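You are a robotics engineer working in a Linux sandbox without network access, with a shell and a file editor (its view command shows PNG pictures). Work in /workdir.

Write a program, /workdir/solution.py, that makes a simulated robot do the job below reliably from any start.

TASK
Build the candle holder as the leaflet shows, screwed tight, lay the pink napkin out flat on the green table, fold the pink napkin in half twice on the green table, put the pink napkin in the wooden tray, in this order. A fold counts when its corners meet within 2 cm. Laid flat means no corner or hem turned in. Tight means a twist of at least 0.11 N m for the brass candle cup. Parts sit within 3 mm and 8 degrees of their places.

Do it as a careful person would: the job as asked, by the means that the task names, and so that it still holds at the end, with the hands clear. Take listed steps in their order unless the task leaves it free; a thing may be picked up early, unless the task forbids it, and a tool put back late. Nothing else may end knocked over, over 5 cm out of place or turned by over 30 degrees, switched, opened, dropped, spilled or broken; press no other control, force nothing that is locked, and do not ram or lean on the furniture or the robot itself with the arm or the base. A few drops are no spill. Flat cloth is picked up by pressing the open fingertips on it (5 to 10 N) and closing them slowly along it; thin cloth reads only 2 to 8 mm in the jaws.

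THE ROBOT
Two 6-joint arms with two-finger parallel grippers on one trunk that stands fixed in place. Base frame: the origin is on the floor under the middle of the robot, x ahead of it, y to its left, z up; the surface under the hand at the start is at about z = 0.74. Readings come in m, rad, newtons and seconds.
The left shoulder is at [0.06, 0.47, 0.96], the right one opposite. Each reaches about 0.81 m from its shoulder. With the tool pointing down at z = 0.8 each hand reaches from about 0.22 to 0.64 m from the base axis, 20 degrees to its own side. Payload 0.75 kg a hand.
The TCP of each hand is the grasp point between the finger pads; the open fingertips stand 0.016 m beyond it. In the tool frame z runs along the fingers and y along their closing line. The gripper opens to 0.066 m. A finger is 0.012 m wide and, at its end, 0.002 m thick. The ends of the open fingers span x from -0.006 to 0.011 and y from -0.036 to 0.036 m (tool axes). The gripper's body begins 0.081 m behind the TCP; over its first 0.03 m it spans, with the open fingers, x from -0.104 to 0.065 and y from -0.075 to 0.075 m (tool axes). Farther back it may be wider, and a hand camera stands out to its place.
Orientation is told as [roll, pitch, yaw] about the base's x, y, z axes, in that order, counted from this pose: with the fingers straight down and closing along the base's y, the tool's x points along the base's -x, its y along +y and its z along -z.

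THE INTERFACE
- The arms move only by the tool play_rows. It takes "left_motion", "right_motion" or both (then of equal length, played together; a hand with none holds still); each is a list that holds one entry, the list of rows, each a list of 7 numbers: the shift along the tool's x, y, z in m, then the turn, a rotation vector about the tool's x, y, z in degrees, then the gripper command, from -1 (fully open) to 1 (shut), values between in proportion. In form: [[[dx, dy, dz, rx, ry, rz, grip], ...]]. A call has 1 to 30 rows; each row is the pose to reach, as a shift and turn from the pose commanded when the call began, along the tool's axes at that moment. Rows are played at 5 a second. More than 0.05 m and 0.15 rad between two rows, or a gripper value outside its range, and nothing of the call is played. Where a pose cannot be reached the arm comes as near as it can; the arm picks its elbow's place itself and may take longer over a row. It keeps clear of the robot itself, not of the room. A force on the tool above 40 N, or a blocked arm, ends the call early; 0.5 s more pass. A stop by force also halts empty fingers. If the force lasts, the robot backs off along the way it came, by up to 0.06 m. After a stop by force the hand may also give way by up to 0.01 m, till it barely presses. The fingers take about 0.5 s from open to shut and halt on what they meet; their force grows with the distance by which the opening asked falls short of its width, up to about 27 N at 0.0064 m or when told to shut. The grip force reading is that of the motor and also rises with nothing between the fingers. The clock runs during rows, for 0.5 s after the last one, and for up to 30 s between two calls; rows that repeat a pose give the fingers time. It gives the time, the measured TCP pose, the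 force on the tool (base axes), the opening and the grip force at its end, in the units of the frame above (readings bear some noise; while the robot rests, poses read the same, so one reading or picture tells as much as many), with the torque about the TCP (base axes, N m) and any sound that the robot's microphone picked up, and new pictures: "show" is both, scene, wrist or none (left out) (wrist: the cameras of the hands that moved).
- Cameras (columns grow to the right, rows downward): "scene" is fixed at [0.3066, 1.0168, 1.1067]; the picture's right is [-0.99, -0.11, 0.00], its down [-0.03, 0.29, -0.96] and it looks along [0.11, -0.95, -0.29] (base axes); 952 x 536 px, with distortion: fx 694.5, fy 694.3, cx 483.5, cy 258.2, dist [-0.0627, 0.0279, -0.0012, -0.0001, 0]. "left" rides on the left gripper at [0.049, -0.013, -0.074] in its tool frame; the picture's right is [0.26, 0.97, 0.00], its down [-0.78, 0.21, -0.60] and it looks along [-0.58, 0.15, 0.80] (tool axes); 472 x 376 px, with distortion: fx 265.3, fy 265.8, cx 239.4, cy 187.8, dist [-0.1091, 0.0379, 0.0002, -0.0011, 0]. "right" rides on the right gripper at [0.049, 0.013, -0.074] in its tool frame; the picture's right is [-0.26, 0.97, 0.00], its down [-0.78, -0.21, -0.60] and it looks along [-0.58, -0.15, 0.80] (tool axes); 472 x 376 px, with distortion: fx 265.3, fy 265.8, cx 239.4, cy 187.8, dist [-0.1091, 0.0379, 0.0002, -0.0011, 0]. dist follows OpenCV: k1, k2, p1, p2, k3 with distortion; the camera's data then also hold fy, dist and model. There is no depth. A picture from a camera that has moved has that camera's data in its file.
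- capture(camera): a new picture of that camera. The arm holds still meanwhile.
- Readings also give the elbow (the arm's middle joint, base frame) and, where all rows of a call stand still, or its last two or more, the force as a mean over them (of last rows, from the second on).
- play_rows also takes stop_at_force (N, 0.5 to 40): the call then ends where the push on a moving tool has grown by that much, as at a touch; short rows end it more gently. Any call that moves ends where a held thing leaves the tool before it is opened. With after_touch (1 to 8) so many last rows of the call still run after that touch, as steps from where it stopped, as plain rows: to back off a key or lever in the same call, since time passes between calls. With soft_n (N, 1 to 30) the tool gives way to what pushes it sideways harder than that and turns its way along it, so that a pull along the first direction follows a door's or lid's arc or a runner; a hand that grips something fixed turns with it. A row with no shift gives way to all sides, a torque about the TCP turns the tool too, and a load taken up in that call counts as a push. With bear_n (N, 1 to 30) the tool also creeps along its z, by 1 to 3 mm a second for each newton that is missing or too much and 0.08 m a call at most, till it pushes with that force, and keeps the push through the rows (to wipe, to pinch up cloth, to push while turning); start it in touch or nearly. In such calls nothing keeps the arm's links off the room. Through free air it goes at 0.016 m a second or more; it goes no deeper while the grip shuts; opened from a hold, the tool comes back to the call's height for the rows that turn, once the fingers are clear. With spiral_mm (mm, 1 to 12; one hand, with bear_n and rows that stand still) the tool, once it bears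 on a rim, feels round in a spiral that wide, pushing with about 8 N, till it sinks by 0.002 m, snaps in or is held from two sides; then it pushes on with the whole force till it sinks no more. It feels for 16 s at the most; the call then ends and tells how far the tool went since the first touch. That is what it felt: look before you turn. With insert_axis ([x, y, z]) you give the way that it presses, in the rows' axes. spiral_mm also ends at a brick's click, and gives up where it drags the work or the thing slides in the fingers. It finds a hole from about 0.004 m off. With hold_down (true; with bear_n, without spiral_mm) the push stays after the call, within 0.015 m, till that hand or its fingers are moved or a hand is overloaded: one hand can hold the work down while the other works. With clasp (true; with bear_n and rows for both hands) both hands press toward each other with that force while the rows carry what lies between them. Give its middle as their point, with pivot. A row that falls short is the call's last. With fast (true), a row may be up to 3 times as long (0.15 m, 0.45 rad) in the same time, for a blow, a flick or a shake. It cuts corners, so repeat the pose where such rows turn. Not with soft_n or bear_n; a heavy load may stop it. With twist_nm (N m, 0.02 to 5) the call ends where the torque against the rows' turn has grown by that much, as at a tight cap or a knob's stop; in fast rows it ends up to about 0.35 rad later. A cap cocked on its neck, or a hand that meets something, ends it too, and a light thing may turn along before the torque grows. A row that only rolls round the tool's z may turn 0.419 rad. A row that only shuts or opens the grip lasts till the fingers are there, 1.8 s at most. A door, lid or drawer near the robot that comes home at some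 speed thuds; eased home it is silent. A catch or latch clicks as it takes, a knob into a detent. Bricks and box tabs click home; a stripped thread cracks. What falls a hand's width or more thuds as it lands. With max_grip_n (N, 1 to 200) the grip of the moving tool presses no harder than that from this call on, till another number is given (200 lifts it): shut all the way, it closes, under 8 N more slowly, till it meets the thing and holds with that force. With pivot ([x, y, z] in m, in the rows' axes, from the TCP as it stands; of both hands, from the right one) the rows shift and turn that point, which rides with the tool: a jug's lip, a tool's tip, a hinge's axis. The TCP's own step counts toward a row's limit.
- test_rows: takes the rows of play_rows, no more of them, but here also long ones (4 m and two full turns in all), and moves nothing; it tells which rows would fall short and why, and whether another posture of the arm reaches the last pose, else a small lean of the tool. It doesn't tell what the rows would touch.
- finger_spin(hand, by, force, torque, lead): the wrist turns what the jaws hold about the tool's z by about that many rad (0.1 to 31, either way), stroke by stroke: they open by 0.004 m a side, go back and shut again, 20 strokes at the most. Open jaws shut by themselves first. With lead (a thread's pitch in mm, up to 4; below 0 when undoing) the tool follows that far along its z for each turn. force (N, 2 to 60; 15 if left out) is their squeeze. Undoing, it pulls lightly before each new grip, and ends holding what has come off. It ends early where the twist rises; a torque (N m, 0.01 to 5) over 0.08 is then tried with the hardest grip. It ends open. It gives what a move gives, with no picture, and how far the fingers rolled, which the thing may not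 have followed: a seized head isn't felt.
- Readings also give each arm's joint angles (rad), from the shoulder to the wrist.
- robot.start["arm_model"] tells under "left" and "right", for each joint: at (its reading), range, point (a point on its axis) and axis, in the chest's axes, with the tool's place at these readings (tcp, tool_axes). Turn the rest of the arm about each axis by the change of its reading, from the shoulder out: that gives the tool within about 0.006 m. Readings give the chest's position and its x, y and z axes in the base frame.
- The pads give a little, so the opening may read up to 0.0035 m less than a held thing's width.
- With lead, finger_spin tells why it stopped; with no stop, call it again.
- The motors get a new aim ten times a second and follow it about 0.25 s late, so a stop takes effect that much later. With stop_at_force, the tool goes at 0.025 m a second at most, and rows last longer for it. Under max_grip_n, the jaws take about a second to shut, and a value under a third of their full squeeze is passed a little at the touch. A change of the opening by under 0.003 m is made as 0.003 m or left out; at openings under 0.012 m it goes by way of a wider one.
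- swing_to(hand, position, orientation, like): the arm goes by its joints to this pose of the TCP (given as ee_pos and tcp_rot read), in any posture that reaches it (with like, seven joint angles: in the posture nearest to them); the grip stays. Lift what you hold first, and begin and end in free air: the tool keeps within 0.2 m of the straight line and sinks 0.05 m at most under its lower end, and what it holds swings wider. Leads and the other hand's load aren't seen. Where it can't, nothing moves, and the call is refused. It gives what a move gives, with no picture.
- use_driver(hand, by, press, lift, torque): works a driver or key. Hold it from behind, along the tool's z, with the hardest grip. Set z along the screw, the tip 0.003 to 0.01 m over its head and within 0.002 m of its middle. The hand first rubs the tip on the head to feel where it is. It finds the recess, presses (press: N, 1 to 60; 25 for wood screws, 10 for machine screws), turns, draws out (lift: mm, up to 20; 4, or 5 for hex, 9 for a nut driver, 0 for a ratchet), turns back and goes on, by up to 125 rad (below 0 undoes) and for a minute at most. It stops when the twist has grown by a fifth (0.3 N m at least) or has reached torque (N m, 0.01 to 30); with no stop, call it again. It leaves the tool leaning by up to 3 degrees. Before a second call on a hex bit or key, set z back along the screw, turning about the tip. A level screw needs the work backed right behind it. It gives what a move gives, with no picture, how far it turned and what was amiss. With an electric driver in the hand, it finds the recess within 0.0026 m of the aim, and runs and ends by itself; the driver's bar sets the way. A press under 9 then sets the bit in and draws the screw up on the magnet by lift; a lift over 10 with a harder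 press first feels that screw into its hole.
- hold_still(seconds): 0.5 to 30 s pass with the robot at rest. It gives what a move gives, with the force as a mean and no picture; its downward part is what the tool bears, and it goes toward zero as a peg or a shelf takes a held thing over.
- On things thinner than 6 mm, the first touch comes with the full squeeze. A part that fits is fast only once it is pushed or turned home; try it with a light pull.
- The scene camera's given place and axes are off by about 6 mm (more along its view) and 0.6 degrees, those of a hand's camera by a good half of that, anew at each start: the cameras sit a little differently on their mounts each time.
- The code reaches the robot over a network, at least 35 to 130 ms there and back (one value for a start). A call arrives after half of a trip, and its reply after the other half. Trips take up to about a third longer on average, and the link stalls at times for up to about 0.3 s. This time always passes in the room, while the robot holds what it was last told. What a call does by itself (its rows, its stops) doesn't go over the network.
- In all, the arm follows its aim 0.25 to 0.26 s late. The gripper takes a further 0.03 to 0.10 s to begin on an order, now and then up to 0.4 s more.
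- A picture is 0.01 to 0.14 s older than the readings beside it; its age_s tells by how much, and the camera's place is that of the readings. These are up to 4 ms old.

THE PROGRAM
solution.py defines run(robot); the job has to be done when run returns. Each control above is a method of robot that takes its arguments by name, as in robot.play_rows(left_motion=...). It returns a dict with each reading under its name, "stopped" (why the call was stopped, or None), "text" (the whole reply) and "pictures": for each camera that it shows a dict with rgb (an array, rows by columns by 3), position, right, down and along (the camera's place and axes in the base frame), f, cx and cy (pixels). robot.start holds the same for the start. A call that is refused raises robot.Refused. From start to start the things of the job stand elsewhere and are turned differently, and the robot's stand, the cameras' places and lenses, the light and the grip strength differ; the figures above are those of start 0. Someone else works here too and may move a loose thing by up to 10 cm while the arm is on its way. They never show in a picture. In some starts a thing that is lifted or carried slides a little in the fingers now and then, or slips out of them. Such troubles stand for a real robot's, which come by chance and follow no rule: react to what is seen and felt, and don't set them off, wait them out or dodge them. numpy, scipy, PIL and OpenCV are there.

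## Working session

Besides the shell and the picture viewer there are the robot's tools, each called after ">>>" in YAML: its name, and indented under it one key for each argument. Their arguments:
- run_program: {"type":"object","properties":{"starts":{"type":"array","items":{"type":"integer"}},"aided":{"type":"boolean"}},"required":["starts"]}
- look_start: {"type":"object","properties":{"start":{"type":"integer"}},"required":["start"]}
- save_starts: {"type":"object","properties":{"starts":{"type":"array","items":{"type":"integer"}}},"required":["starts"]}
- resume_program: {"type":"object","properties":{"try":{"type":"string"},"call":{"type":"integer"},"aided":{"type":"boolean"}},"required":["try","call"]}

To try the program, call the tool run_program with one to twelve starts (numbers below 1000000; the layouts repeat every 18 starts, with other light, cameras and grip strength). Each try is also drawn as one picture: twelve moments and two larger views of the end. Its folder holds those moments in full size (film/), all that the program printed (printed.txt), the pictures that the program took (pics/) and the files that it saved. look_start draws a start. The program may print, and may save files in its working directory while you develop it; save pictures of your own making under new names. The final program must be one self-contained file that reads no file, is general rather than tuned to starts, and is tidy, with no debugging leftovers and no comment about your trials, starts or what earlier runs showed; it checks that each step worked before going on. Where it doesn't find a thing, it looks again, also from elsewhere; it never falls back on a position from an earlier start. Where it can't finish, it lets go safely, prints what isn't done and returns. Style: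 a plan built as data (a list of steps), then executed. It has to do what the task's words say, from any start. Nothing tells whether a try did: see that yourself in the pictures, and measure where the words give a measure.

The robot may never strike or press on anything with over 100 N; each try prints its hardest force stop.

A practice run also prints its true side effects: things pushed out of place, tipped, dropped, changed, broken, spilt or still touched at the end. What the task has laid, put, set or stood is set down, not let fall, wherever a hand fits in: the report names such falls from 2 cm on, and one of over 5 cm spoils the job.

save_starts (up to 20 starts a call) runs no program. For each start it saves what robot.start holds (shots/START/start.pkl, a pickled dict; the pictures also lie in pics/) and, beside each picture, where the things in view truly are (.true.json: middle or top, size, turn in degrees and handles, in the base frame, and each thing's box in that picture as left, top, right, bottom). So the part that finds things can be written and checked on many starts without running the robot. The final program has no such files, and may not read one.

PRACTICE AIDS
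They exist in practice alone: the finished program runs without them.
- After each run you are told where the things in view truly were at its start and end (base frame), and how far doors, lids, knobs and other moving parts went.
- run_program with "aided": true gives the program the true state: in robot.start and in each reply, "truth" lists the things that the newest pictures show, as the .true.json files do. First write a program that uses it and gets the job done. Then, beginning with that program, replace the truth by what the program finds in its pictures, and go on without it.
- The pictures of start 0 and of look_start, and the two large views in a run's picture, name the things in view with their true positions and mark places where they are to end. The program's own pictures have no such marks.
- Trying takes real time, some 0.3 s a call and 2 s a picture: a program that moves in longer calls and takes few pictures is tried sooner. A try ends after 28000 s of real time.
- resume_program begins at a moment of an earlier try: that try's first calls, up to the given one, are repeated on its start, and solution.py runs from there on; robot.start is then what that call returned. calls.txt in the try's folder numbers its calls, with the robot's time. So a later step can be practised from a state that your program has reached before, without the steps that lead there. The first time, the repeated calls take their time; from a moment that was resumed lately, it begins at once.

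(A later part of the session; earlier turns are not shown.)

```bash
cd /workdir; cat src/60_napkin_seeing.py; cat src/80_plan.py
```

```text
# --------------------------------------------------------------------------------------------
# Seeing the napkin
# --------------------------------------------------------------------------------------------

SIDE = 0.32             # of the napkin
CHECK = 0.04            # the spacing of its white lines


def line_offset(view, xy, way):
    """How far in this direction from a place the nearest white line across it runs, or 0 if none shows."""
    offsets, along = np.arange(-0.017, 0.0171, 0.0005), np.arange(-0.03, 0.03, 0.001)
    places = xy + offsets[:, None, None] * way + along[:, None] * across(way)
    points = np.dstack([places, np.full(places.shape[:2], TABLE_Z + 0.003)])
    tint = view.sample(view.tint, points)
    good = (view.sample(view.free.astype(np.float32), points) > 0.99) & is_cloth(tint)
    good = good.mean(0) > 0.95
    if good.sum() < 8:
        return 0.0
    red = np.convolve(np.median(tint[:, good, 0], 1), np.ones(9) / 9, "valid")
    return offsets[4 + red.argmin()] if np.median(red) - red.min() > 0.05 else 0.0


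class Corner:
    """A corner of the napkin's outline, with the directions of its two sides: the second lies left of the first."""

    def __init__(self, xy, first, second, index):
        self.xy, self.first, self.second, self.index = xy, first, second, index
        self.score = 0.0


class Napkin:
    """The napkin as it lies, from views of the hands' cameras."""

    def __init__(self, views, centre, half=0.3):
        self.map = top = Map(views, centre, half)
        pink = grown(grown(top.anywhere(is_pink), -2), 9)
        mask = grown(grown(pink & is_cloth(top.tint), 3), -3)
        mask = grown(grown(mask, -2), 2)
        if mask.sum() < 3000:
            raise Again("the napkin is not in view")
        self.rim = top.outline(mask)
        self.mask = np.zeros(mask.shape, np.uint8)
        cv2.fillPoly(self.mask, [np.round((self.rim - top.origin)[:, ::-1] / top.step).astype(np.int32)], 1)
        self.area = self.mask.sum() * top.step ** 2
        self.centre = top.xy[self.mask > 0].mean(0)
        self.whole = top.read(grown(top.known, -3), self.rim).mean() > 0.99
        self.corners = self.find_corners()
        self.quad = self.find_quad()
        self.middle, self.angle, self.sizes = fit_rectangle(self.rim)

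    def bend(self, steps):
        """How far the rim turns to the left at each of its places, over this many steps to either side."""
        ahead, behind = np.roll(self.rim, -steps, 0) - self.rim, self.rim - np.roll(self.rim, steps, 0)
        return wrap(np.arctan2(ahead[:, 1], ahead[:, 0]) - np.arctan2(behind[:, 1], behind[:, 0]))

    def find_quad(self):
        """The four places on the rim that span most: near left, near right, far right and far left."""
        quad = self.rim[(self.rim @ [[-1, -1, 1, 1], [1, -1, -1, 1]]).argmax(0)]
        for k in list(range(4)) * 3:
            quad[k] = self.rim[(self.rim @ across(quad[k - 1] - quad[k - 3])).argmax()]
        return np.roll(quad, -int((quad @ [-1, 1]).argmax()), 0)

    def hems(self, way):
        """The likeliest ends of a hem that faces this way, or of a sound one beside it: a score and two steps along the rim."""
        count = len(self.rim)
        worth, sound = 0.5 * np.clip(self.bend(28), 0, 1.5), np.zeros(count, bool)
        for corner in self.corners:
            worth[corner.index] += 0.1 + corner.score
            sound[corner.index] = corner.score > 0.45
        ends = np.union1d(np.arange(0, count, 14), [corner.index for corner in self.corners]).astype(int)
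        first, last = (grid.ravel() for grid in np.meshgrid(ends, ends))
        steps = (last - first) % count
        length, facing = steps * self.map.step, unit(self.rim[last] - self.rim[first]) @ across(way)
        sound = sound[first] & sound[last] & (np.abs(length - SIDE + 0.005) < 0.025) & (facing > -0.25)
        score = worth[first] + worth[last] + 2 * facing - 0.5 * ((length - 0.3) / 0.07) ** 2 + 1.8 * sound
        order = np.argsort(-score)
        order = order[(sound | ((length > 0.18) & (length < 0.42) & (facing > 0.3)))[order]][:60]
        return list(zip(score[order], first[order], first[order] + steps[order]))

    def spot(self, step):
        """A place just inside the rim at this step along it, and the rim's direction there."""
        before, here, after = self.rim[(step + np.array([-18, 0, 18])) % len(self.rim)]
        return here + 0.01 * across(unit(after - before)), unit(after - before)

    @property
    def sides(self):
        return np.linalg.norm(self.quad - np.roll(self.quad, 1, 0), axis=1)

    @property
    def diagonals(self):
        return np.linalg.norm(self.quad[:2] - self.quad[2:], axis=1)

    @property
    def missing(self):
        """How far short the outline stays of each place where two of its sides would meet."""
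        ends = [int(np.linalg.norm(self.rim - corner, axis=1).argmin()) for corner in self.quad]
        gaps = []
        for end in ends:
            lines = []
            for way in (1, -1):
                points = self.rim[(end + way * np.arange(45, 130)) % len(self.rim)]
                lines.append((points.mean(0), np.linalg.svd(points - points.mean(0), full_matrices=False)[2][0]))
            (a, first), (b, second) = lines
            meeting = a + first * np.linalg.lstsq(np.c_[first, -second], b - a, rcond=None)[0][0]
            gaps.append(np.linalg.norm(self.rim - meeting, axis=1).min())
        return np.array(gaps)

    def is_open(self):
        """Whether it is spread so far that all four corners show."""
        return self.area > 0.88 * SIDE ** 2 and sum(corner.score > 0.12 for corner in self.corners) >= 4

    def is_flat(self):
        """A corner or hem that is turned in would blunt the outline, or shorten a side or a diagonal."""
        return (self.is_open() and self.area > 0.95 * SIDE ** 2 and self.missing.max() < 0.0145
                and self.sides.min() > SIDE - 0.024 and self.diagonals.min() > 1.414 * SIDE - 0.02)

    def is_folded(self, *sizes):
        """Whether it fills a rectangle of about these sizes. Layers that do not meet would cover more."""
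        spare = np.sort(self.sizes) - sorted(sizes)
        return -0.015 < spare.min() and spare.max() < 0.028 and abs(self.area - math.prod(sizes)) < 0.0026

    def find_corners(self):
        """The sharp turns of the outline, scored by how much they look like a true corner lying flat."""
        rim, bend, corners = self.rim, self.bend(18), []
        peak = bend >= np.max([np.roll(bend, k) for k in range(-12, 13)], 0)
        for index in np.flatnonzero(peak & (bend > 0.7)):
            lines = []
            for way in (1, -1):
                points = rim[(index + way * np.arange(5, 34)) % len(rim)]
                direction = np.linalg.svd(points - points.mean(0), full_matrices=False)[2][0]
                lines.append((points.mean(0), direction * np.sign(direction @ (points[-1] - points[0]))))
            (a, first), (b, second) = lines
            xy = rim[index]
            if across(first) @ second > 0.6:
                xy = a + first * np.linalg.solve(np.c_[first, -second], b - a)[0]
            corner = Corner(xy if norm(xy - rim[index]) < 0.01 else rim[index], first, second, index)
            corner.score = self.likeness(corner) * math.exp(-(first @ second / 0.4) ** 2)
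            corners.append(corner)
        return sorted(corners, key=lambda corner: -corner.score)

    def likeness(self, corner):
        """How well the white lines near a corner run along both of its sides, as they do at a hem."""
        steps = np.arange(0.002, 0.056, 0.002)
        u, v = np.meshgrid(steps, steps, indexing="ij")
        places = corner.xy + u[..., None] * corner.first + v[..., None] * corner.second
        best = 0.0
        for tint, seen in zip(self.map.tints, self.map.seen):
            white = -np.clip(self.map.read(tint[..., 0], places), 0.15, 0.55)
            if self.map.read(seen, places).mean() < 0.97 or white.std() < 1e-4:
                continue
            lines = [np.exp(-(((steps - shift + CHECK / 2) % CHECK - CHECK / 2) / 0.0035) ** 2)
                     for shift in np.arange(-0.002, 0.008, 0.002)]
            for a in lines:
                for b in lines:
                    best = max(best, np.corrcoef(np.maximum.outer(a, b).ravel(), white.ravel())[0, 1])
        return best
# --------------------------------------------------------------------------------------------
# The plan
# --------------------------------------------------------------------------------------------

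@dataclasses.dataclass(eq=False)
class Step:
    """One step of the job. Its action checks its own result and raises if that is amiss."""

    name: str
    action: object
    recover: object         # what is done before another try
    undone: str = None      # the step to go back to when the work so far no longer holds
    tries: int = 8


def make_plan(builder, folder):
    build, relook, flat = builder.recover, folder.look, "lay the napkin out flat"
    return [Step("pull the napkin off the parts", folder.uncover, relook),
            Step("set the foot where there is room", builder.set_foot, build),
            Step("find the stud", builder.look_at_holder, build),
            Step("put the leaf collar on the stud", functools.partial(builder.thread, COLLAR), build),
            Step("put the berry ring on the stud", functools.partial(builder.thread, RING), build),
            Step("put the drip dish on the stud", functools.partial(builder.thread, DISH), build),
            Step("screw the candle cup tight", builder.screw_cup, build),
            Step("move the holder out of the way", builder.clear_holder, build),
            Step("stand the candle in its cup", builder.stand_candle, build),
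            Step("find room for the napkin", folder.choose_site, relook),
            Step(flat, folder.lay_flat, None),
            Step("fold the napkin in half", folder.fold_once, relook, flat),
            Step("fold the napkin in half again", folder.fold_again, relook, flat),
            Step("find the tray", folder.find_tray, None),
            Step("put the napkin in the tray", folder.put_in_tray, relook, flat)]


def execute(plan):
    """Do the steps in their order, trying again after a mishap. Returns the steps that are not done."""
    names, mishaps, index, mend = [step.name for step in plan], dict.fromkeys(plan, 0), 0, None
    while index < len(plan):
        step = plan[index]
        say("W STEP", step.name)
        try:
            if mend:
                mend()
            step.action()
            index, mend = index + 1, None
        except Failed as trouble:
            say("W AGAIN", trouble)
            print(f"{step.name}: {trouble}")
            mishaps[step] += 1
            if not isinstance(trouble, Again) or mishaps[step] == step.tries:
                break
            if isinstance(trouble, Undone):
                index, mend = names.index(step.undone), None
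            else:
                mend = step.recover
    return names[index:]
```

```bash
cd /workdir; cat src/20_robot.py; cat src/25_planning.py
```

```text
# --------------------------------------------------------------------------------------------
# Arms and cameras
# --------------------------------------------------------------------------------------------

class Arm:
    """One arm: its kinematics, the errors of its readings, and its last state."""

    JOINTS = [0, 1, 3, 4, 5, 6]
    UPPER_ARM = 0.306
    FOREARM = 0.3
    HAND = 0.2          # from the wrist to the TCP
    REACH = 0.588       # from the shoulder to the wrist, a little short of a stretched elbow
    LOWEST = 0.06       # the elbow stays this far over the shoulder, short of that joint's stop
    SAG = np.array([0, 0.04, 0.023, 0.035, 0.05, 0])                    # rad a joint gives per metre of the hand's lever
    GIVE = np.array([0.007, 0.0038, 0.0029, 0.012, 0.012, 0])           # rad a joint gives per N m
    STICK = np.array([0.0042, 0.0098, 0.0078, 0.001, 0.001, 0.003])     # rad a joint trails its command, for friction

    def __init__(self, name, start):
        model = start["arm_model"][name]
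        self.name = name
        self.side = 1 if name == "left" else -1
        self.base = np.array(start["chest position"])
        self.axes = np.array([unit(model["axis"][j]) for j in self.JOINTS])
        self.points = np.array(model["point"])[self.JOINTS]
        self.zero = np.array(model["at"])[self.JOINTS]
        self.limits = np.array(model["range"])[self.JOINTS]
        self.tcp = np.array(model["tcp"])
        left, _, right = np.linalg.svd(np.array(model["tool_axes"]).T)
        self.tool = left @ right
        self.shoulder = self.base + self.points[1]
        self.offsets = np.zeros(6)      # true joint angles less their readings
        self.mount = np.zeros(6)        # the camera's shift on its mount and its turn about the fingertips
        self.table = np.zeros(3)        # the table's colour in the camera
        self.lead = np.zeros(6)         # how far each joint's command is ahead of it
        self.load = np.zeros(6)         # and how much farther, to press the tool down
        self.aim = np.zeros(6)          # the joint angles that the last row was meant to reach
        self.read(start)
        self.grip = grip_for(self.width)
        self.resync()

    def chain(self, q):
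        """Joint axes, points on them, and the tool's position and orientation at these angles."""
        rot, pos, axes, points = np.eye(3), self.base, [], []
        for axis, point, angle in zip(self.axes, self.points, q - self.zero):
            axes.append(rot @ axis)
            points.append(rot @ point + pos)
            rot = rot @ turn(axis * angle)
            pos = points[-1] - rot @ point
        return np.array(axes), np.array(points), rot @ self.tcp + pos, rot @ self.tool

    def solve(self, pos, rot, q):
        """Joint angles near q that put the tool at this pose, or as near to it as they get."""
        for _ in range(40):
            axes, points, now_pos, now_rot = self.chain(q)
            miss = np.r_[pos - now_pos, turn_of(rot @ now_rot.T)]
            if np.abs(miss).max() < 2e-6:
                break
            jacobian = np.c_[np.cross(axes, now_pos - points), axes].T
            step = np.linalg.solve(jacobian.T @ jacobian + 1e-5 * np.eye(6), jacobian.T @ miss)
            q = q + step * min(1.0, 0.3 / max(np.abs(step).max(), 1e-9))
            q[2] = max(q[2], self.limits[2, 0] + 0.1)
        return q

    def read(self, reply):
        roll, pitch, yaw = reply[self.name + "_tcp_rot"]
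        rot = turn([0, 0, yaw]) @ turn([0, pitch, 0]) @ turn([roll, 0, 0]) @ DOWN
        self.reading = (np.array(reply[self.name + "_ee_pos"]), rot)
        self.q = self.solve(*self.reading, np.array(reply[self.name + "_joint angles"])[self.JOINTS])
        self.width = reply[self.name + "_width"]
        self.force = np.array(reply.get(self.name + "_mean force", reply[self.name + "_force"]))
        self.torque = np.array(reply[self.name + "_torque"])

    def sag(self, q):
        axes, points, tcp, tool = self.chain(q)
        return self.SAG * np.cross(axes, tcp - 0.09 * tool[:, 2] - points)[:, 2]

    def resync(self):
        """Reckon the commanded orientation, along whose axes rows are told, from the reading."""
        self.commanded = self.chain(self.q + self.sag(self.q))[3]

    def slacken(self):
        """Take it that the command lies where the arm has come to rest."""
        self.lead, self.load = np.zeros(6), np.zeros(6)

    @property
    def pose(self):
        """Where the tool truly is."""
        return self.chain(self.q + self.offsets)[2:]

    @property
    def pos(self):
        return self.pose[0]

    @property
    def rot(self):
        return self.pose[1]

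    @property
    def tip(self):
        pos, rot = self.pose
        return pos + TIP * rot[:, 2]

    def forearm(self, wrist):
        """The elbow's axis and the forearm's direction, with the wrist at this place or these places."""
        line = wrist - self.shoulder
        far = np.linalg.norm(line, axis=-1, keepdims=True)
        hinge = unit(np.cross(UP, line))
        bend = np.arccos(np.clip((self.FOREARM ** 2 + far ** 2 - self.UPPER_ARM ** 2) / (2 * self.FOREARM * far), -1, 1))
        return hinge, (np.cos(bend) * line + np.sin(bend) * np.cross(hinge, line)) / far

    def wrist(self, pos, rot):
        """The wrist's place, the forearm's roll and the wrist's pitch and roll, for a pose or for poses."""
        closing, pointing = rot[..., 1], rot[..., 2]
        place = pos - self.HAND * pointing
        hinge, forearm = self.forearm(place)
        axis = np.cross(forearm, pointing)
        angles = [np.arctan2(dot(np.cross(hinge, axis), forearm), dot(hinge, axis)),
                  np.arctan2(np.linalg.norm(axis, axis=-1), dot(forearm, pointing)),
                  np.arctan2(dot(np.cross(axis, closing), pointing), dot(axis, closing))]
        return np.concatenate([place, np.stack(angles, -1)], -1)

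    def pose_of(self, wrist):
        """The pose that belongs to a wrist's place and angles."""
        hinge, forearm = self.forearm(wrist[:3])
        axis = turn(forearm * wrist[3]) @ hinge
        pointing = turn(axis * wrist[4]) @ forearm
        closing = turn(pointing * wrist[5]) @ axis
        return wrist[:3] + self.HAND * pointing, np.stack([np.cross(closing, pointing), closing, pointing], 1)

    def glide(self, a, b, share):
        """The pose a share of the way from a to b, with the wrist on a straight line and its joints turning evenly."""
        return self.pose_of((1 - share) * self.wrist(*a) + share * self.wrist(*b))

    def reaches(self, pos, rot):
        """Whether a pose is in reach and clear of the stand, with the wrist not straight and no joint near a stop."""
        wrist = self.wrist(pos, rot)
        far = np.linalg.norm(wrist[..., :3] - self.shoulder, axis=-1)
        elbow = wrist[..., :3] - self.FOREARM * self.forearm(wrist[..., :3])[1] - self.shoulder
        clear = ((pos[..., 0] > 0.225) | (pos[..., 2] > 0.9)) & (hand_box((pos, rot)).gap(STAND) > 0)
        return (clear & (far > 0.22) & (far < self.REACH) & (elbow[..., 2] > self.LOWEST) & (np.abs(wrist[..., 3]) < 1.45)
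                & (wrist[..., 4] > 0.3) & (wrist[..., 4] < 2.0) & (np.abs(wrist[..., 5]) < 2.9))

    def follows(self, *path):
        """Whether every pose along these straight legs is in reach, with no wrist roll past its stop."""
        poses = [between(a, b, share) for a, b in zip(path, path[1:]) for share in np.linspace(0, 1, 7)]
        return (all(self.reaches(*pose) for pose in poses)
                and np.abs(np.diff([self.wrist(*pose)[5] for pose in poses])).max() < 2)

    def bearing(self, xy):
        return heading(np.asarray(xy)[:2] - self.shoulder[:2])

    def leaning(self, tip, yaw, most=0.8):
        """The most upright pose that puts the fingertips at tip with this yaw, or None."""
        for lean in np.arange(0, most + 0.001, 0.025):
            rot = attitude(yaw, lean)
            if self.reaches(tip - TIP * rot[:, 2], rot):
                return tip - TIP * rot[:, 2], rot
        return None

    def reaching(self, tip, rot, most=1.25):
        """The pose with the fingertips at tip that is tilted least from rot, outward, to be in reach; or None."""
        hinge = np.r_[-across(toward(self.bearing(tip))), 0]
        for tilt in np.arange(0, most + 0.001, 0.025):
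            tilted = turn(hinge * tilt) @ rot
            if self.reaches(tip - TIP * tilted[:, 2], tilted):
                return tip - TIP * tilted[:, 2], tilted
        return None

    def rows(self, poses, grips, presses):
        """The rows that lead through these true poses with these downward forces.

        Each joint is led by what its friction holds back and by what it gives under the force. Rows count
        from the last command, which the readings give away only while the tool presses on nothing.
        """
        q, lead, rows = self.aim if self.load.any() else self.q, self.lead, []
        start = self.chain(q + self.sag(q) + lead + self.load)[2:]
        if not self.load.any() and norm(turn_of(self.commanded @ start[1].T)) > 0.06:
            self.resync()
        turned_at = q + self.load
        for pose, grip, press in zip(poses, grips, presses):
            q = self.solve(*pose, q + self.offsets) - self.offsets
            axes, points, tcp, tool = self.chain(q)
            self.load = -press * self.GIVE * np.cross(axes, tcp + TIP * tool[:, 2] - points)[:, 2]
            moves = np.abs(q + self.load - turned_at) > 0.0012
            lead = np.where(moves, self.STICK * np.sign(q + self.load - turned_at), lead)
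            turned_at = np.where(moves, q + self.load, turned_at)
            pos, rot = self.chain(q + self.sag(q) + lead + self.load)[2:]
            shift = self.commanded.T @ (pos - start[0])
            swing = self.commanded.T @ turn_of(rot @ start[1].T)
            rows.append([*shift, *np.degrees(swing), grip])
        self.aim, self.lead = q, lead
        return rows


def halved(rows):
    """The arms' rows, with more put in wherever a step would be too long."""
    table = np.array(list(rows.values()))
    while True:
        steps = np.diff(table[..., :6], axis=1, prepend=0)
        long = ((np.linalg.norm(steps[..., :3], axis=2) > 0.049) | (np.linalg.norm(steps[..., 3:], axis=2) > 8.4)).any(0)
        if not long.any():
            return dict(zip(rows, table))
        middles = table - np.pad(steps, ((0, 0), (0, 0), (0, 1))) / 2
        table = np.insert(table, np.flatnonzero(long), middles[:, long], axis=1)


def grip_for(width):
    """The gripper command for this gap."""
    return float(np.clip(1 - 2 * width / OPENING, -1, 1))


class View:
    """A picture with its camera. The place of a hand's camera follows that arm's calibration."""

    def __init__(self, picture, arm=None):
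        self.rgb = np.ascontiguousarray(picture["rgb"])
        self.size = np.array(self.rgb.shape[1::-1])
        self.matrix = np.array([[picture["f"], 0, picture["cx"]],
                                [0, picture.get("fy", picture["f"]), picture["cy"]], [0, 0, 1.0]])
        self.dist = np.array(picture.get("dist", np.zeros(5)), float)
        left, _, right = np.linalg.svd(np.stack([picture[k] for k in ("right", "down", "along")], 1))
        self.told = (np.array(picture["position"], float), left @ right)
        self.arm = arm
        if arm:
            self.joints = arm.chain(arm.q)
            self.width = arm.width
        self.place()

    def free(self):
        """The pixels that the fingers leave free."""
        return ~finger_mask(self, 4)

    def tint(self):
        """The log colours, less those of the table."""
        return log_colour(self.rgb) - self.arm.table

    def placed(self, offsets, mount):
        """The camera's pose, given these errors of the joints and of its mount."""
        axes, points, tcp, tool = self.joints
        tip, twist = tcp + TIP * tool[:, 2], turn(tool @ mount[3:])
        pos, rot = tip + twist @ (self.told[0] - tip) + tool @ mount[:3], twist @ self.told[1]
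        for j in range(5, -1, -1):
            swing = turn(axes[j] * offsets[j])
            pos, rot = points[j] + swing @ (pos - points[j]), swing @ rot
        return pos, rot

    def place(self):
        arm = self.arm
        self.pos, self.rot = self.placed(arm.offsets, arm.mount) if arm else self.told

    def project(self, points):
        """Pixels of base-frame points; far outside the picture for what the camera cannot see."""
        local = (np.asarray(points, float) - self.pos) @ self.rot
        flat = local[..., :2] / np.maximum(local[..., 2:], 1e-6)
        x, y = flat[..., 0], flat[..., 1]
        r2 = np.minimum(x * x + y * y, 4.0)
        k1, k2, p1, p2, k3 = self.dist
        gain = 1 + r2 * (k1 + r2 * (k2 + r2 * k3))
        u = x * gain + 2 * p1 * x * y + p2 * (r2 + 2 * x * x)
        v = y * gain + p1 * (r2 + 2 * y * y) + 2 * p2 * x * y
        pixels = np.stack([u, v], -1) * np.diag(self.matrix)[:2] + self.matrix[:2, 2]
        return np.where(r2[..., None] < 4.0, pixels, -1e4)

    def local_rays(self, pixels):
        pixels = np.asarray(pixels, float)
        flat = cv2.undistortPoints(pixels.reshape(-1, 1, 2), self.matrix, self.dist)[:, 0]
        rays = np.c_[flat, np.ones(len(flat))]
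        return (rays / np.linalg.norm(rays, axis=1, keepdims=True)).reshape(*pixels.shape[:-1], 3)

    def rays(self, pixels):
        return self.local_rays(pixels) @ self.rot.T

    def ground(self, pixels, height=0.0):
        """Where the rays of these pixels meet the level at this height over the table."""
        rays = self.rays(pixels)
        return self.pos + rays * ((TABLE_Z + height - self.pos[2]) / np.minimum(rays[..., 2:], -1e-3))

    def sample(self, image, points):
        """Values of an image of this view at the pixels of a 2-D array of points."""
        pixels = self.project(points).astype(np.float32)
        return cv2.remap(image, pixels[..., 0], pixels[..., 1], cv2.INTER_LINEAR)


class Body:
    """The robot's two arms, moved in true base-frame poses."""

    def __init__(self, robot):
        self.robot = robot
        self.left, self.right = self.arms = [Arm(name, robot.start) for name in ("left", "right")]
        self.reply = robot.start

    def take(self, reply):
        self.reply = reply
        for arm in self.arms:
            arm.read(reply)
        return reply

    def view(self, arm=None):
        """A new picture from an arm's camera, or from the scene camera."""
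        name = arm.name if arm else "scene"
        return View(self.robot.capture(camera=name)["pictures"][name], arm)

    def play(self, rows, **options):
        """Play rows, given for each arm; tells why the call was stopped, or None."""
        motions = {arm.name + "_motion": [np.array(own, float).tolist()] for arm, own in rows.items()}
        try:
            stopped = self.take(self.robot.play_rows(**motions, **options))["stopped"]
        except self.robot.Refused as refusal:
            for arm in rows:
                arm.slacken()
            raise Again(f"the robot refuses a move: {refusal}")
        for arm, own in rows.items():
            swing = np.radians(own[-1][3:6])
            arm.grip = own[-1][6]
            arm.commanded = arm.commanded @ turn(swing)
            if stopped:
                arm.slacken()
                if norm(swing) > 0.02:
                    arm.resync()
        return stopped

    def follow(self, poses, grip=None, press=0.0, **options):
        """Move arms together through their poses, one a row. Grip and press are numbers, or lists by row."""
        total = len(next(iter(poses.values())))
        size = math.ceil(total / math.ceil(total / 20))
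        for first in range(0, total, size):
            part = slice(first, first + size)
            rows = {arm: arm.rows(own[part], np.resize(arm.grip if grip is None else grip, total)[part],
                                  np.resize(press, total)[part]) for arm, own in poses.items()}
            stopped = self.play(halved(rows), **options)
            if stopped:
                return stopped
            for arm, own in poses.items():
                if not arm.load.any():
                    arm.lead = np.clip(arm.aim + arm.lead - arm.q, -arm.STICK, arm.STICK)
                goal = own[part][-1]
                if norm(goal[0] - arm.pos) > 0.03 or norm(turn_of(goal[1] @ arm.rot.T)) > 0.2:
                    arm.slacken()
                    stopped = "the arm falls short"
                    say("W SHORT", arm.name, goal[0], arm.pos)
            if stopped:
                return stopped
        return None

    def move(self, paths, speed=0.2, rest=0, **options):
        """Move arms together along straight legs through their lists of poses, equal in number."""
        poses = {arm: [] for arm in paths}
        last = {arm: arm.pose for arm in paths}
        for leg in zip(*paths.values()):
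            goal = dict(zip(paths, leg))
            count = max(max(norm(goal[arm][0] - last[arm][0]) * 5 / speed,
                            norm(turn_of(goal[arm][1] @ last[arm][1].T)) / 0.11) for arm in paths)
            count = max(1, math.ceil(count))
            for arm in paths:
                poses[arm] += [between(last[arm], goal[arm], (k + 1) / count) for k in range(count)]
            last = goal
        return self.follow({arm: own + own[-1:] * rest for arm, own in poses.items()}, **options)

    def travel(self, goals, speed=0.25, **options):
        """Move arms through free air to their poses, however far their wrists have to turn."""
        starts = {arm: arm.pose for arm in goals}
        shares = np.linspace(0, 1, 9)
        paths = {arm: [arm.glide(starts[arm], goals[arm], share) for share in shares] for arm in goals}
        step = max(max(norm(b[0] - a[0]) * 5 / speed, norm(turn_of(b[1] @ a[1].T)) / 0.135)
                   for path in paths.values() for a, b in zip(path, path[1:]))
        count = max(1, math.ceil(8 * step))
        return self.follow({arm: [arm.glide(starts[arm], goals[arm], (k + 1) / count) for k in range(count)]
                            for arm in goals}, **options)

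    def go(self, arm, *path, **options):
        return self.move({arm: path}, **options)

    def still(self, arms, grips, **options):
        """Rows that only work the fingers."""
        return self.play({arm: [[0, 0, 0, 0, 0, 0, grip] for grip in grips] for arm in arms}, **options)

    def roll(self, arm, angle, step=0.4, grip=None, **options):
        """Turn only the last joint, by this much a row."""
        count = math.ceil(abs(angle) / step)
        arm.aim = arm.aim - np.r_[np.zeros(5), angle]
        grip = arm.grip if grip is None else grip
        return self.play({arm: [[0, 0, 0, 0, 0, math.degrees(angle) * (k + 1) / count, grip] for k in range(count)]}, **options)

    def settle(self, goals, within=0.001, tries=4):
        """Bring arms to their poses against the friction of their joints."""
        for _ in range(tries):
            off = {arm: [pose] for arm, pose in goals.items()
                   if norm(pose[0] - arm.pos) > within or norm(turn_of(pose[1] @ arm.rot.T)) > 12 * within}
            if not off:
                return True
            self.move(off, speed=0.1)
        return False


# --------------------------------------------------------------------------------------------
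# Planning how the hands hold cloth
# --------------------------------------------------------------------------------------------

LEANS = np.arange(-1.2, 1.21, 0.1)
LEANED = np.array([attitude(0, lean) for lean in LEANS])


class Station:
    """A place for the fingertips, with their closing line level along a heading or tilted toward it.

    The hand is free to lean about that line, and to tilt by up to slack more or less.
    """

    def __init__(self, tip, closing, tilt=0.0, slack=0.0):
        self.tip, self.closing, self.tilt, self.slack = np.array(tip, float), closing, tilt, slack

    def choices(self, arm, flip, obstacles):
        """For each lean, the cost, position and orientation of an arm's best pose, with its hand this way round."""
        tilts = np.arange(-self.slack, self.slack + 0.01, 0.15)
        tilts -= tilts[np.abs(tilts).argmin()]
        hinge = np.r_[-across(toward(self.closing)), 0]
        leaned = turn(UP * (self.closing + flip * math.pi / 2)) @ LEANED
        rot = np.array([turn(hinge * (self.tilt + tilt)) for tilt in tilts])[:, None] @ leaned
        pos = tipped(self.tip, rot)[0]
        good = arm.reaches(pos, rot)
        for box in obstacles:
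            good[good] = hand_box((pos[good], rot[good])).gap(box) > 0.005
        cost = np.where(good, np.add.outer(1.5 * tilts ** 2, LEANS ** 2) + 0.03 * arm.wrist(pos, rot)[..., 5] ** 2, np.inf)
        best = cost.argmin(0), np.arange(len(LEANS))
        return cost[best], pos[best], rot[best]


def joint_cost(choices):
    """The cost of the arms' choices taken together, by their leans; infinite where the hands would meet."""
    cost = functools.reduce(np.add.outer, [own[0] for own in choices]).copy()
    if len(choices) == 2:
        picks = np.nonzero(np.isfinite(cost))
        first, second = (hand_box((pos[pick], rot[pick])) for (_, pos, rot), pick in zip(choices, picks))
        cost[picks] += np.where(first.gap(second) > 0.02, 0, np.inf)
    return cost


def plan_hands(stations, obstacles, stiffness):
    """Poses for a list of {arm: Station}: their cost and a list of {arm: pose}, or infinity and None.

    The stiffness weighs how a hand's lean changes from one station to the next.
    """
    arms, best = list(stations[0]), (math.inf, None)
    choices = functools.cache(lambda k, arm, flip: stations[k][arm].choices(arm, flip, obstacles))
    change = stiffness * np.subtract.outer(LEANS, LEANS) ** 2
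    for flips in itertools.product((1, -1), repeat=len(arms)):
        totals, reached = [], 0.0
        while len(totals) < len(stations) and np.isfinite(reached).any():
            reached = reached + joint_cost([choices(len(totals), *key) for key in zip(arms, flips)])
            totals.append(reached)
            for _ in arms:
                reached = (reached[..., None] + change).min(-2).T
        if not totals[-1].min() / len(stations) < best[0]:
            continue
        poses, ahead = [], 0.0
        for k in reversed(range(len(stations))):
            picks = np.unravel_index((totals[k] + ahead).argmin(), totals[k].shape)
            ahead = functools.reduce(np.add.outer, [change[pick] for pick in picks])
            poses.insert(0, {arm: tuple(own[pick] for own in choices(k, arm, flip)[1:]) for arm, flip, pick in zip(arms, flips, picks)})
        if np.abs(np.diff([[arm.wrist(*own[arm])[5] for arm in arms] for own in poses], axis=0)).max(initial=0) < 2:
            best = totals[-1].min() / len(stations), poses
    return best


def in_line(arms, middle, line, span, height, closing, tilt=0.0, slack=0.0):
    """Stations for both hands, a span apart on a line that runs from the right hand to the left."""
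    return {arm: Station(at(middle + line * arm.side * span / 2, height), closing, tilt, slack) for arm in arms}


def legs(poses):
    """A list of {arm: pose} as {arm: list of poses}."""
    return {arm: [own[arm] for own in poses] for arm in poses[0]}
```

```bash
cd /workdir; cat src/10_geometry.py src/40_seeing.py; cat dev/devtools.py; cat dev/z2.py dev/z3.py; cat dev/mk.sh
```

```text
import dataclasses
import functools
import itertools
import math

import cv2
import numpy as np

TABLE_Z = 0.74          # height of the table top
TIP = 0.016             # the fingertips stand this far beyond the TCP
OPENING = 0.066         # widest gap of the fingers
DOWN = np.diag([-1.0, 1.0, -1.0])
UP = np.array([0.0, 0.0, 1.0])


class Failed(Exception):
    """A step could not be done."""


class Again(Failed):
    """A step went wrong in a way that another try may mend."""


class Undone(Again):
    """What an earlier step did no longer holds."""


# --------------------------------------------------------------------------------------------
# Geometry
# --------------------------------------------------------------------------------------------

def norm(v):
    return float(np.linalg.norm(v))


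def unit(v):
    return np.asarray(v, float) / np.maximum(np.linalg.norm(v, axis=-1, keepdims=True), 1e-12)


def dot(a, b):
    return (a * b).sum(-1)


def turn(vector):
    """Rotation matrix of a rotation vector."""
    return cv2.Rodrigues(np.array(vector, float))[0]


def turn_of(matrix):
    """Rotation vector of a rotation matrix."""
    skew = np.array([matrix[2, 1] - matrix[1, 2], matrix[0, 2] - matrix[2, 0], matrix[1, 0] - matrix[0, 1]]) / 2
    cosine = (np.trace(matrix) - 1) / 2
    if cosine < -0.99:
        return cv2.Rodrigues(np.array(matrix))[0].ravel()
    return unit(skew) * math.atan2(norm(skew), cosine)


def wrap(angle):
    return (angle + math.pi) % (2 * math.pi) - math.pi


def heading(v):
    return math.atan2(v[1], v[0])


def toward(angle):
    return np.array([math.cos(angle), math.sin(angle)])


def across(v):
    """The plane vector turned a quarter turn to the left."""
    return np.array([-v[1], v[0]])


def at(xy, height=0.0):
    """The point at this height over the table."""
    return np.array([xy[0], xy[1], TABLE_Z + height])


def attitude(yaw, lean=0.0):
    """Tool orientation: fingers down, closing across the heading yaw, their tips leaning out along it."""
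    return turn(UP * yaw) @ turn([0, -lean, 0]) @ DOWN


def yaw_of(rot):
    return heading(rot[:2, 1]) - math.pi / 2


def between(a, b, share):
    """The pose a share of the way from pose a to pose b."""
    return a[0] + share * (b[0] - a[0]), turn(share * turn_of(b[1] @ a[1].T)) @ a[1]


def fit_rectangle(points):
    """The smallest rectangle round plane points: its centre, the heading nearest to x of a side, and its sizes."""
    centre, sizes, degrees = cv2.minAreaRect((1000 * points).astype(np.float32))
    quarters = round(degrees / 90)
    return np.array(centre) / 1000, math.radians(degrees - 90 * quarters), np.roll(sizes, quarters) / 1000


class Box:
    """A box, or an array of like boxes: the middle, the axes as columns, and the half sizes along them."""

    def __init__(self, middle, axes, half):
        self.middle, self.axes, self.half = np.array(middle, float), np.array(axes, float), np.array(half, float)

    def gap(self, other):
        """The widest slab that fits between the two boxes; below zero where they overlap."""
        own, others = np.broadcast_arrays(self.axes, other.axes)
        a, b = np.swapaxes(own, -1, -2), np.swapaxes(others, -1, -2)
        mixed = np.cross(a[..., None, :], b[..., None, :, :]).reshape(*a.shape[:-2], 9, 3)
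        normals = np.concatenate([a, b, mixed], -2)
        lengths = np.linalg.norm(normals, axis=-1)
        gaps = (np.abs(normals @ (other.middle - self.middle)[..., None])[..., 0]
                - np.abs(normals @ own) @ self.half - np.abs(normals @ others) @ other.half)
        return np.where(lengths > 1e-3, gaps / np.maximum(lengths, 1e-3), -1).max(-1)


def slab(centre, angle, half, height):
    """A box that stands on the table, with these half sizes along and across a heading."""
    return Box(at(centre, height / 2), turn(UP * angle), (*half, height / 2))


def hand_box(pose):
    """The gripper's body and wrist, with the TCP at this pose or these poses."""
    return Box(pose[0] + pose[1] @ [-0.0195, 0, -0.135], pose[1], [0.0845, 0.075, 0.06])


STAND = Box((-0.1, 0, 0.81), np.eye(3), (0.28, 0.7, 0.03))     # the slab that carries the arms
TABLE = Box((0.6, 0, TABLE_Z - 0.1), np.eye(3), (1.0, 1.0, 0.1))


def raised(pose, height):
    return pose[0] + UP * height, pose[1]


def tipped(tip, rot):
    """The pose that has the fingertips over tip, with their lower edge at its height."""
    return tip - rot @ [0.003, 0, TIP] + 0.005 * np.abs(rot[..., 2, :1]) * UP, rot


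def cheapest(cost, pos, rot, complaint):
    """The pose of least cost."""
    best = np.argmin(cost)
    if not np.isfinite(cost[best]):
        raise Failed(complaint)
    return pos[best], rot[best]


# --------------------------------------------------------------------------------------------
# Seeing: colours, and the table top from above
# --------------------------------------------------------------------------------------------

def log_colour(rgb):
    """Red over green, blue over green and brightness, as logarithms."""
    logs = np.log(cv2.GaussianBlur(rgb.astype(np.float32), (0, 0), 0.6) + 4)
    return np.stack([logs[..., 0] - logs[..., 1], logs[..., 2] - logs[..., 1], logs.mean(2)], -1)


def table_colour(views):
    """The log colour of the green table, as the camera of these views renders it."""
    modes = []
    for view in views:
        colours = log_colour(view.rgb)[view.free]
        colours = colours[(colours[:, :2].sum(1) < -0.04) & (colours[:, 2] > np.percentile(colours[:, 2], 30))]
        if len(colours) > 5000:
            counts, reds, blues = np.histogram2d(colours[:, 0], colours[:, 1], 100, [[-0.5, 0.5]] * 2)
            i, j = np.unravel_index(cv2.GaussianBlur(counts, (0, 0), 1.5).argmax(), counts.shape)
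            near = np.linalg.norm(colours[:, :2] - [reds[i] + 0.005, blues[j] + 0.005], axis=1) < 0.04
            modes.append(np.median(colours[near], 0))
    if not modes:
        raise Failed("the green table is not in view")
    return np.median(modes, 0).astype(np.float32)


def near_colour(tint, first, last, within):
    """Which pixels lie within this distance of the stretch of hues from first to last."""
    line = np.subtract(last, first)
    share = np.clip((tint[..., :2] - first) @ line / max(line @ line, 1e-9), 0, 1)
    return np.linalg.norm(tint[..., :2] - first - share[..., None] * line, axis=-1) < within


def is_table(tint):
    return near_colour(tint, (0, 0), (0.02, 0), 0.07) & (tint[..., 2] > -0.9)


def is_pink(tint):
    return near_colour(tint, (0.38, 0.16), (0.5, 0.19), 0.065)


def is_cloth(tint):
    return near_colour(tint, (0.15, 0.07), (0.52, 0.19), 0.075) & (tint[..., 0] > 0.095) & (tint[..., 2] > -1.2)


def disc(radius):
    return cv2.getStructuringElement(cv2.MORPH_ELLIPSE, (2 * radius + 1,) * 2)


def grown(mask, radius):
    """The mask grown by this many pixels, or shrunk if they are below zero."""
    return (cv2.dilate if radius > 0 else cv2.erode)(mask.astype(np.uint8), disc(abs(radius))) > 0


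class Map:
    """A square of a level over the table as seen from above; rows run along x and columns along y."""

    def __init__(self, views, centre, half, height=0.001, step=0.001):
        self.step, self.origin = step, np.asarray(centre)[:2] - half
        count = round(2 * half / step)
        self.xy = self.origin + step * np.stack(np.mgrid[:count, :count], -1)
        points = np.dstack([self.xy, np.full((count, count), TABLE_Z + height)])
        self.tints = np.array([view.sample(view.tint, points) for view in views])
        self.seen = np.array([view.sample(view.free.astype(np.float32), points) > 0.99 for view in views])
        sharpness = np.array([(view.pos[2] - TABLE_Z) / np.linalg.norm(points - view.pos, axis=-1) ** 3 for view in views])
        self.best = (sharpness * self.seen).argmax(0)
        self.tint = np.take_along_axis(self.tints, self.best[None, ..., None], 0)[0]
        self.known = self.seen.any(0)

    def anywhere(self, test):
        """The pixels that pass a colour test in at least one view."""
        return np.any([test(tint) & seen for tint, seen in zip(self.tints, self.seen)], 0)

    def read(self, image, xy):
        """Values of an image of this map at an array of places."""
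        pixels = (np.asarray(xy) - self.origin)[..., ::-1] / self.step
        values = pick(np.asarray(image, np.float32), pixels.reshape(1, -1, 2))
        return values.reshape(pixels.shape[:-1] + np.shape(image)[2:])

    def outline(self, mask):
        """The places along the rim of the mask's largest patch, counterclockwise, one step apart."""
        contours = cv2.findContours(mask.astype(np.uint8), cv2.RETR_EXTERNAL, cv2.CHAIN_APPROX_NONE)[0]
        rim = self.origin + self.step * max(contours, key=cv2.contourArea)[:, 0, ::-1]
        if cv2.contourArea(rim.astype(np.float32), True) < 0:
            rim = rim[::-1]
        rim = sum(np.roll(rim, k, 0) for k in range(-2, 3)) / 5
        rim = np.r_[rim, rim[:1]]
        way = np.r_[0, np.cumsum(np.linalg.norm(np.diff(rim, axis=0), axis=1))]
        return np.stack([np.interp(np.arange(0, way[-1], self.step), way, rim[:, k]) for k in (0, 1)], 1)


# ---- development only ----
import pickle, time, os, sys
np.set_printoptions(precision=4, suppress=True, linewidth=170)
_LOG=open('dev.txt','w') if os.path.exists('.link') else sys.stdout
def say(*a):
    print(*a,file=_LOG,flush=True)
class Recorder:
    def __init__(s,robot):
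        s._r=robot; s.start=robot.start; s.Refused=robot.Refused; s.n=0; s.truth={}; s._t(robot.start)
        s.f=open('log.pkl','wb'); pickle.dump(('start',{},robot.start),s.f); s.t0=time.time(); s.time=robot.start.get('t',0)
    def _t(s,r):
        for t in r.get('truth') or []:
            if 'centre' in t: s.truth[t['name']]=t
    def __getattr__(s,name):
        def call(**kw):
            r=getattr(s._r,name)(**kw); s.n+=1; s._t(r); s.time=r.get('t',s.time)
            r2=dict(r)
            if r.get('pictures'):
                r2['pictures']={c:{**p,'rgb':cv2.imencode('.png',p['rgb'])[1]} for c,p in r['pictures'].items()}
            pickle.dump((name,kw,r2),s.f); s.f.flush()
            if name!='capture':
                hs=[h for h in('left','right') if h+'_motion' in kw or kw.get('hand')==h]
                say(f"  [{s.n}] t={s.time:.1f} rt={time.time()-s.t0:.0f} {name}",{k:v for k,v in kw.items() if 'motion' not in k} or '',*[f"{h[0]}:{len(kw.get(h+'_motion',[[]])[0])} {r[h+'_ee_pos']} F{r[h+'_force']} Tz{r[h+'_torque'][2]} w{r[h+'_width']}" for h in hs if h+'_ee_pos' in r],(r.get('stopped') or '')[:150],*[l for l in r['text'].split('\n') if ':' not in l[:32] and not l.startswith(('stopped','left joints','right joints'))],*[l for l in r['text'].split('\n') if l.startswith('sound')])
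            else: say(f"  [{s.n}] capture {kw['camera']}")
            return r
        return call
def read_log(path):
    out=[]
    with open(path+'/log.pkl','rb') as f:
        while True:
            try: x=pickle.load(f)
            except Exception: break
            if isinstance(x,list): return x
            for p in (x[2].get('pictures') or {}).values():
                if p['rgb'].ndim<3: p['rgb']=cv2.imdecode(p['rgb'],1)
            out.append(x)
    return out
class Replay:
    def __init__(s,start): s.start=start
def logged_views(path):
    L=read_log(path); body=Body(Replay(L[0][2])); V=[]
    for n,(name,kw,r) in enumerate(L):
        if 'left_ee_pos' in r: body.take(r)
        for c,p in (r.get('pictures') or {}).items():
            v=View(p,{'left':body.left,'right':body.right}.get(c)); v.n=n; v.cam=c; v.raw=p; v.truth={t['name']:t for t in r.get('truth') or [] if 'centre' in t}; V.append(v)
    return L,body,V
def dev_key(robot):
    return os.path.basename(os.getcwd()).split('_start')[1].split('_')[0]
def dev_cal(robot, body):
    """calibrate, or load the calibration when resumed"""
    f=f'/workdir/dev/cal/{dev_key(robot)}.pkl'
    if robot.start['t']>0.5 or (os.path.exists(f) and globals().get('SKIP_CAL')):
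        for a,c in zip(body.arms,pickle.load(open(f,'rb'))): a.offsets,a.mount,_,a.table=c
        return
    views,spots,share,unsure=calibrate(body); say('cal',len(spots),share,np.degrees(unsure))
    for a in body.arms: say(np.degrees(a.offsets),a.mount)
    pickle.dump([(a.offsets,a.mount,0,a.table) for a in body.arms],open(f,'wb'))
def load_cal(body,key,V=()):
    for a,c in zip(body.arms,pickle.load(open(f'/workdir/dev/cal/{key}.pkl','rb'))): a.offsets,a.mount,_,a.table=c
    for v in V: v.place()
def map_image(top):
    t=top.tint; g=t[...,2]-(t[...,0]+t[...,1])/3
    im=np.clip(np.exp(np.dstack([g+t[...,1]-0.1,g,g+t[...,0]-0.1]))*150,0,255).astype(np.uint8)*top.known[...,None].astype(np.uint8)
    return np.ascontiguousarray(im[::-1,::-1])
def map_px(top,xy):
    p=(np.asarray(xy)[...,:2]-top.origin)/top.step; n=len(top.xy)
    return np.round(np.stack([n-1-p[...,1],n-1-p[...,0]],-1)).astype(np.int32)
def draw_napkin(nap,truth=None,marks=()):
    top=nap.map; im=map_image(top); P=lambda xy:tuple(int(x) for x in map_px(top,xy))
    cv2.polylines(im,[map_px(top,nap.rim)],True,(255,120,0),1)
    for c in nap.corners:
        for d in (c.first,c.second): cv2.line(im,P(c.xy),P(c.xy+0.02*d),(0,0,0),1)
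        cv2.putText(im,f'{c.score:.2f}',P(c.xy-0.02*unit(c.first+c.second)+[0,0.012]),0,0.4,(0,0,160),1)
    if truth:
        for k,c in enumerate(truth['own_corners']): cv2.circle(im,P(c),2,(0,255,255),-1); cv2.putText(im,str(k),P(c),0,0.4,(0,255,255),1)
    for m in marks: cv2.circle(im,P(m),3,(0,200,0),-1)
    return im
TRUE_NAMES={'birch foot':'birch foot','leaf collar':'teal leaf collar','berry ring':'red berry ring','drip dish':'brass drip dish','candle cup':'brass candle cup','candle':'short red candle'}
def true_of(body,part):
    t=body.robot.truth.get(TRUE_NAMES[part.name])
    return np.array(t['centre'])-[0,0,TABLE_Z+part.height/2] if t else np.zeros(3)
def dev_survey(run):
    """views and spots of an earlier try's look round"""
    L,b,V=logged_views('/workdir/runs/'+run); load_cal(b,run.split('start')[1],V)
    vs=[v for v in V if v.arm and 0<v.n<28]
    return vs,adjust(vs,find_tracks(vs),b.arms)[0]
def dev_steps(b,steps):
    try:
        for f in steps:
            for k in range(6):
                try:
                    if k: b.recover()
                    f(); break
                except Again as e: say('W AGAIN',e)
            else: raise Failed('tries')
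    except Failed as e: say('W FAILED',e); print('failed',e)
def dev_corners(body):
    if not body.robot.truth: return ''
    body.view(); return [[round(x*1000) for x in (c[0],c[1],c[2]-TABLE_Z)] for c in body.robot.truth['pink napkin']['own_corners']]
def dev_look(f):
    n=f.napkin; r=f.body.robot; t=r.truth.get('pink napkin')
    cv2.imwrite(f'nap{r.n:03d}.png',draw_napkin(n,t,n.quad))
    say('LOOK',r.n,'rt',round(time.time()-r.t0),'area',round(n.area/SIDE**2,3),(n.sides*1000).round(),(n.diagonals*1000).round(),(n.sizes*1000).round(),(n.missing*1000).round(),n.whole,*([t['lies_open'],t['top_z'],[[round(x*1000) for x in (c[0],c[1],c[2]-TABLE_Z)] for c in t['own_corners']]] if t else []))
    if time.time()-r.t0>r.__dict__.get('limit',1e9): raise Late()
def dev_variant(body): return VARIANTS.get(int(dev_key(body.robot)),0)
VARIANTS={}
def dev_save(robot,room,b,f):
    d=dict(places={p.name:v for p,v in room.places.items()},built=[p.name for p in room.built],leaflet=room.leaflet and (room.leaflet.middle,room.leaflet.axes,room.leaflet.half),tray=room.tray,edge=room.edge,space=room.space,level=b.level,site=f.site,hem=f.swept,centre=f.napkin.centre)
    pickle.dump(d,open(f'state{robot.n:03d}.pkl','wb'))
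def dev_restore(body,path):
    d=pickle.load(open('/workdir/runs/'+path,'rb')); P={p.name:p for p in PARTS}
    room=Room.__new__(Room); room.places={P[n]:v for n,v in d['places'].items()}; room.built=[P[n] for n in d['built']]; room.leaflet=d['leaflet'] and Box(*d['leaflet'])
    room.tray,room.edge,room.space=d['tray'],d['edge'],d['space']; room.map=Map.__new__(Map); room.map.step=0.004; room.map.xy=np.array([-0.1,-0.55])+0.004*np.stack(np.mgrid[:300,:300],-1)
    b=Builder(body,room); b.level=d['level']; f=Folder.__new__(Folder); f.body,f.room,f.site,f.swept=body,room,d['site'],d['hem'] if isinstance(d['hem'],list) else [FAR]; f.napkin=Napkin.__new__(Napkin); f.napkin.centre=d['centre']
    return room,b,f
def dev_execute(robot,room,b,f,plan,limit=1e9):
    def wrap_(step,act=None):
        act=step.action
        def go():
            dev_save(robot,room,b,f); act()
        step.action=go
    for s in plan: wrap_(s)
    robot.limit=limit
    try: left=execute(plan)
    except Late: left=['late']
    say('W LEFT',left); print('left:',left[:1],'rt',round(time.time()-robot.t0))
class Late(Exception): pass
def dev_clear(body,room,b):
    arm=body.left; ty=room.tray[0][1]+0.335 if room.tray else 0
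    def true_places():
        body.view()
        for p in PARTS: room.places[p]=true_of(body,p)[:2]
    true_places()
    for _ in range(6):
        near=[p for p in PARTS if room.places[p][1]-p.radius<0.285]
        if not near: break
        p=max(near,key=lambda p:room.places[p][1]); x,y=room.places[p]
        rot=attitude(-math.pi/2); g=grip_for(min(1.3*p.radius,0.06))
        a=arm.reaching(at((x,y-p.radius-0.02),0.004),rot); z=arm.reaching(at((x,0.30+0.3*p.radius),0.004),rot)
        body.travel({arm:raised(a,0.11)},grip=g); body.go(arm,a); body.go(arm,z,speed=0.1); body.go(arm,raised(z,0.11))
        true_places()
    say('W cleared',{p.name:room.places[p].round(2).tolist() for p in PARTS})
    body.travel({arm:park_pose(arm)})
def dev_setup(robot,clear=True):
    robot=Recorder(robot); body=Body(robot); key=dev_key(robot); f0=f'/workdir/dev/cal/room{key}.pkl'
    if os.path.exists(f0):
        load_cal(body,key); room,b,f=dev_restore(body,f'../dev/cal/room{key}.pkl')
        if robot.start['t']<0.5: body.travel({arm:park_pose(arm) for arm in body.arms})
    else:
        views,spots,share,unsure=calibrate(body)
        pickle.dump([(a.offsets,a.mount,0,a.table) for a in body.arms],open(f'/workdir/dev/cal/{key}.pkl','wb'))
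        room=Room(views,spots); b=Builder(body,room); f=Folder(body,room,views); del views
        body.travel({arm:park_pose(arm) for arm in body.arms})
        if not room.tray: f.find_tray()
        dev_save(robot,room,b,f); open(f0,'wb').write(open(f'state{robot.n:03d}.pkl','rb').read())
    if clear and robot.start['t']<0.5: dev_clear(body,room,b)
    return robot,body,room,b,f
VARIANTS=dict(zip([4,22,11,29,15,33,0,1,3,8,10,17],[0,11,2,13,10,1,12,3,0,10,11,2]))
def run(robot):
    robot,body,room,b,f=dev_setup(robot)
    plan=make_plan(b,f)[9:]
    dev_execute(robot,room,b,f,plan,1450)
#!/bin/bash
cd /workdir; cat src/*.py dev/devtools.py $(for f in "$@"; do echo dev/$f; done) > solution.py; python3 -m py_compile solution.py && date
```

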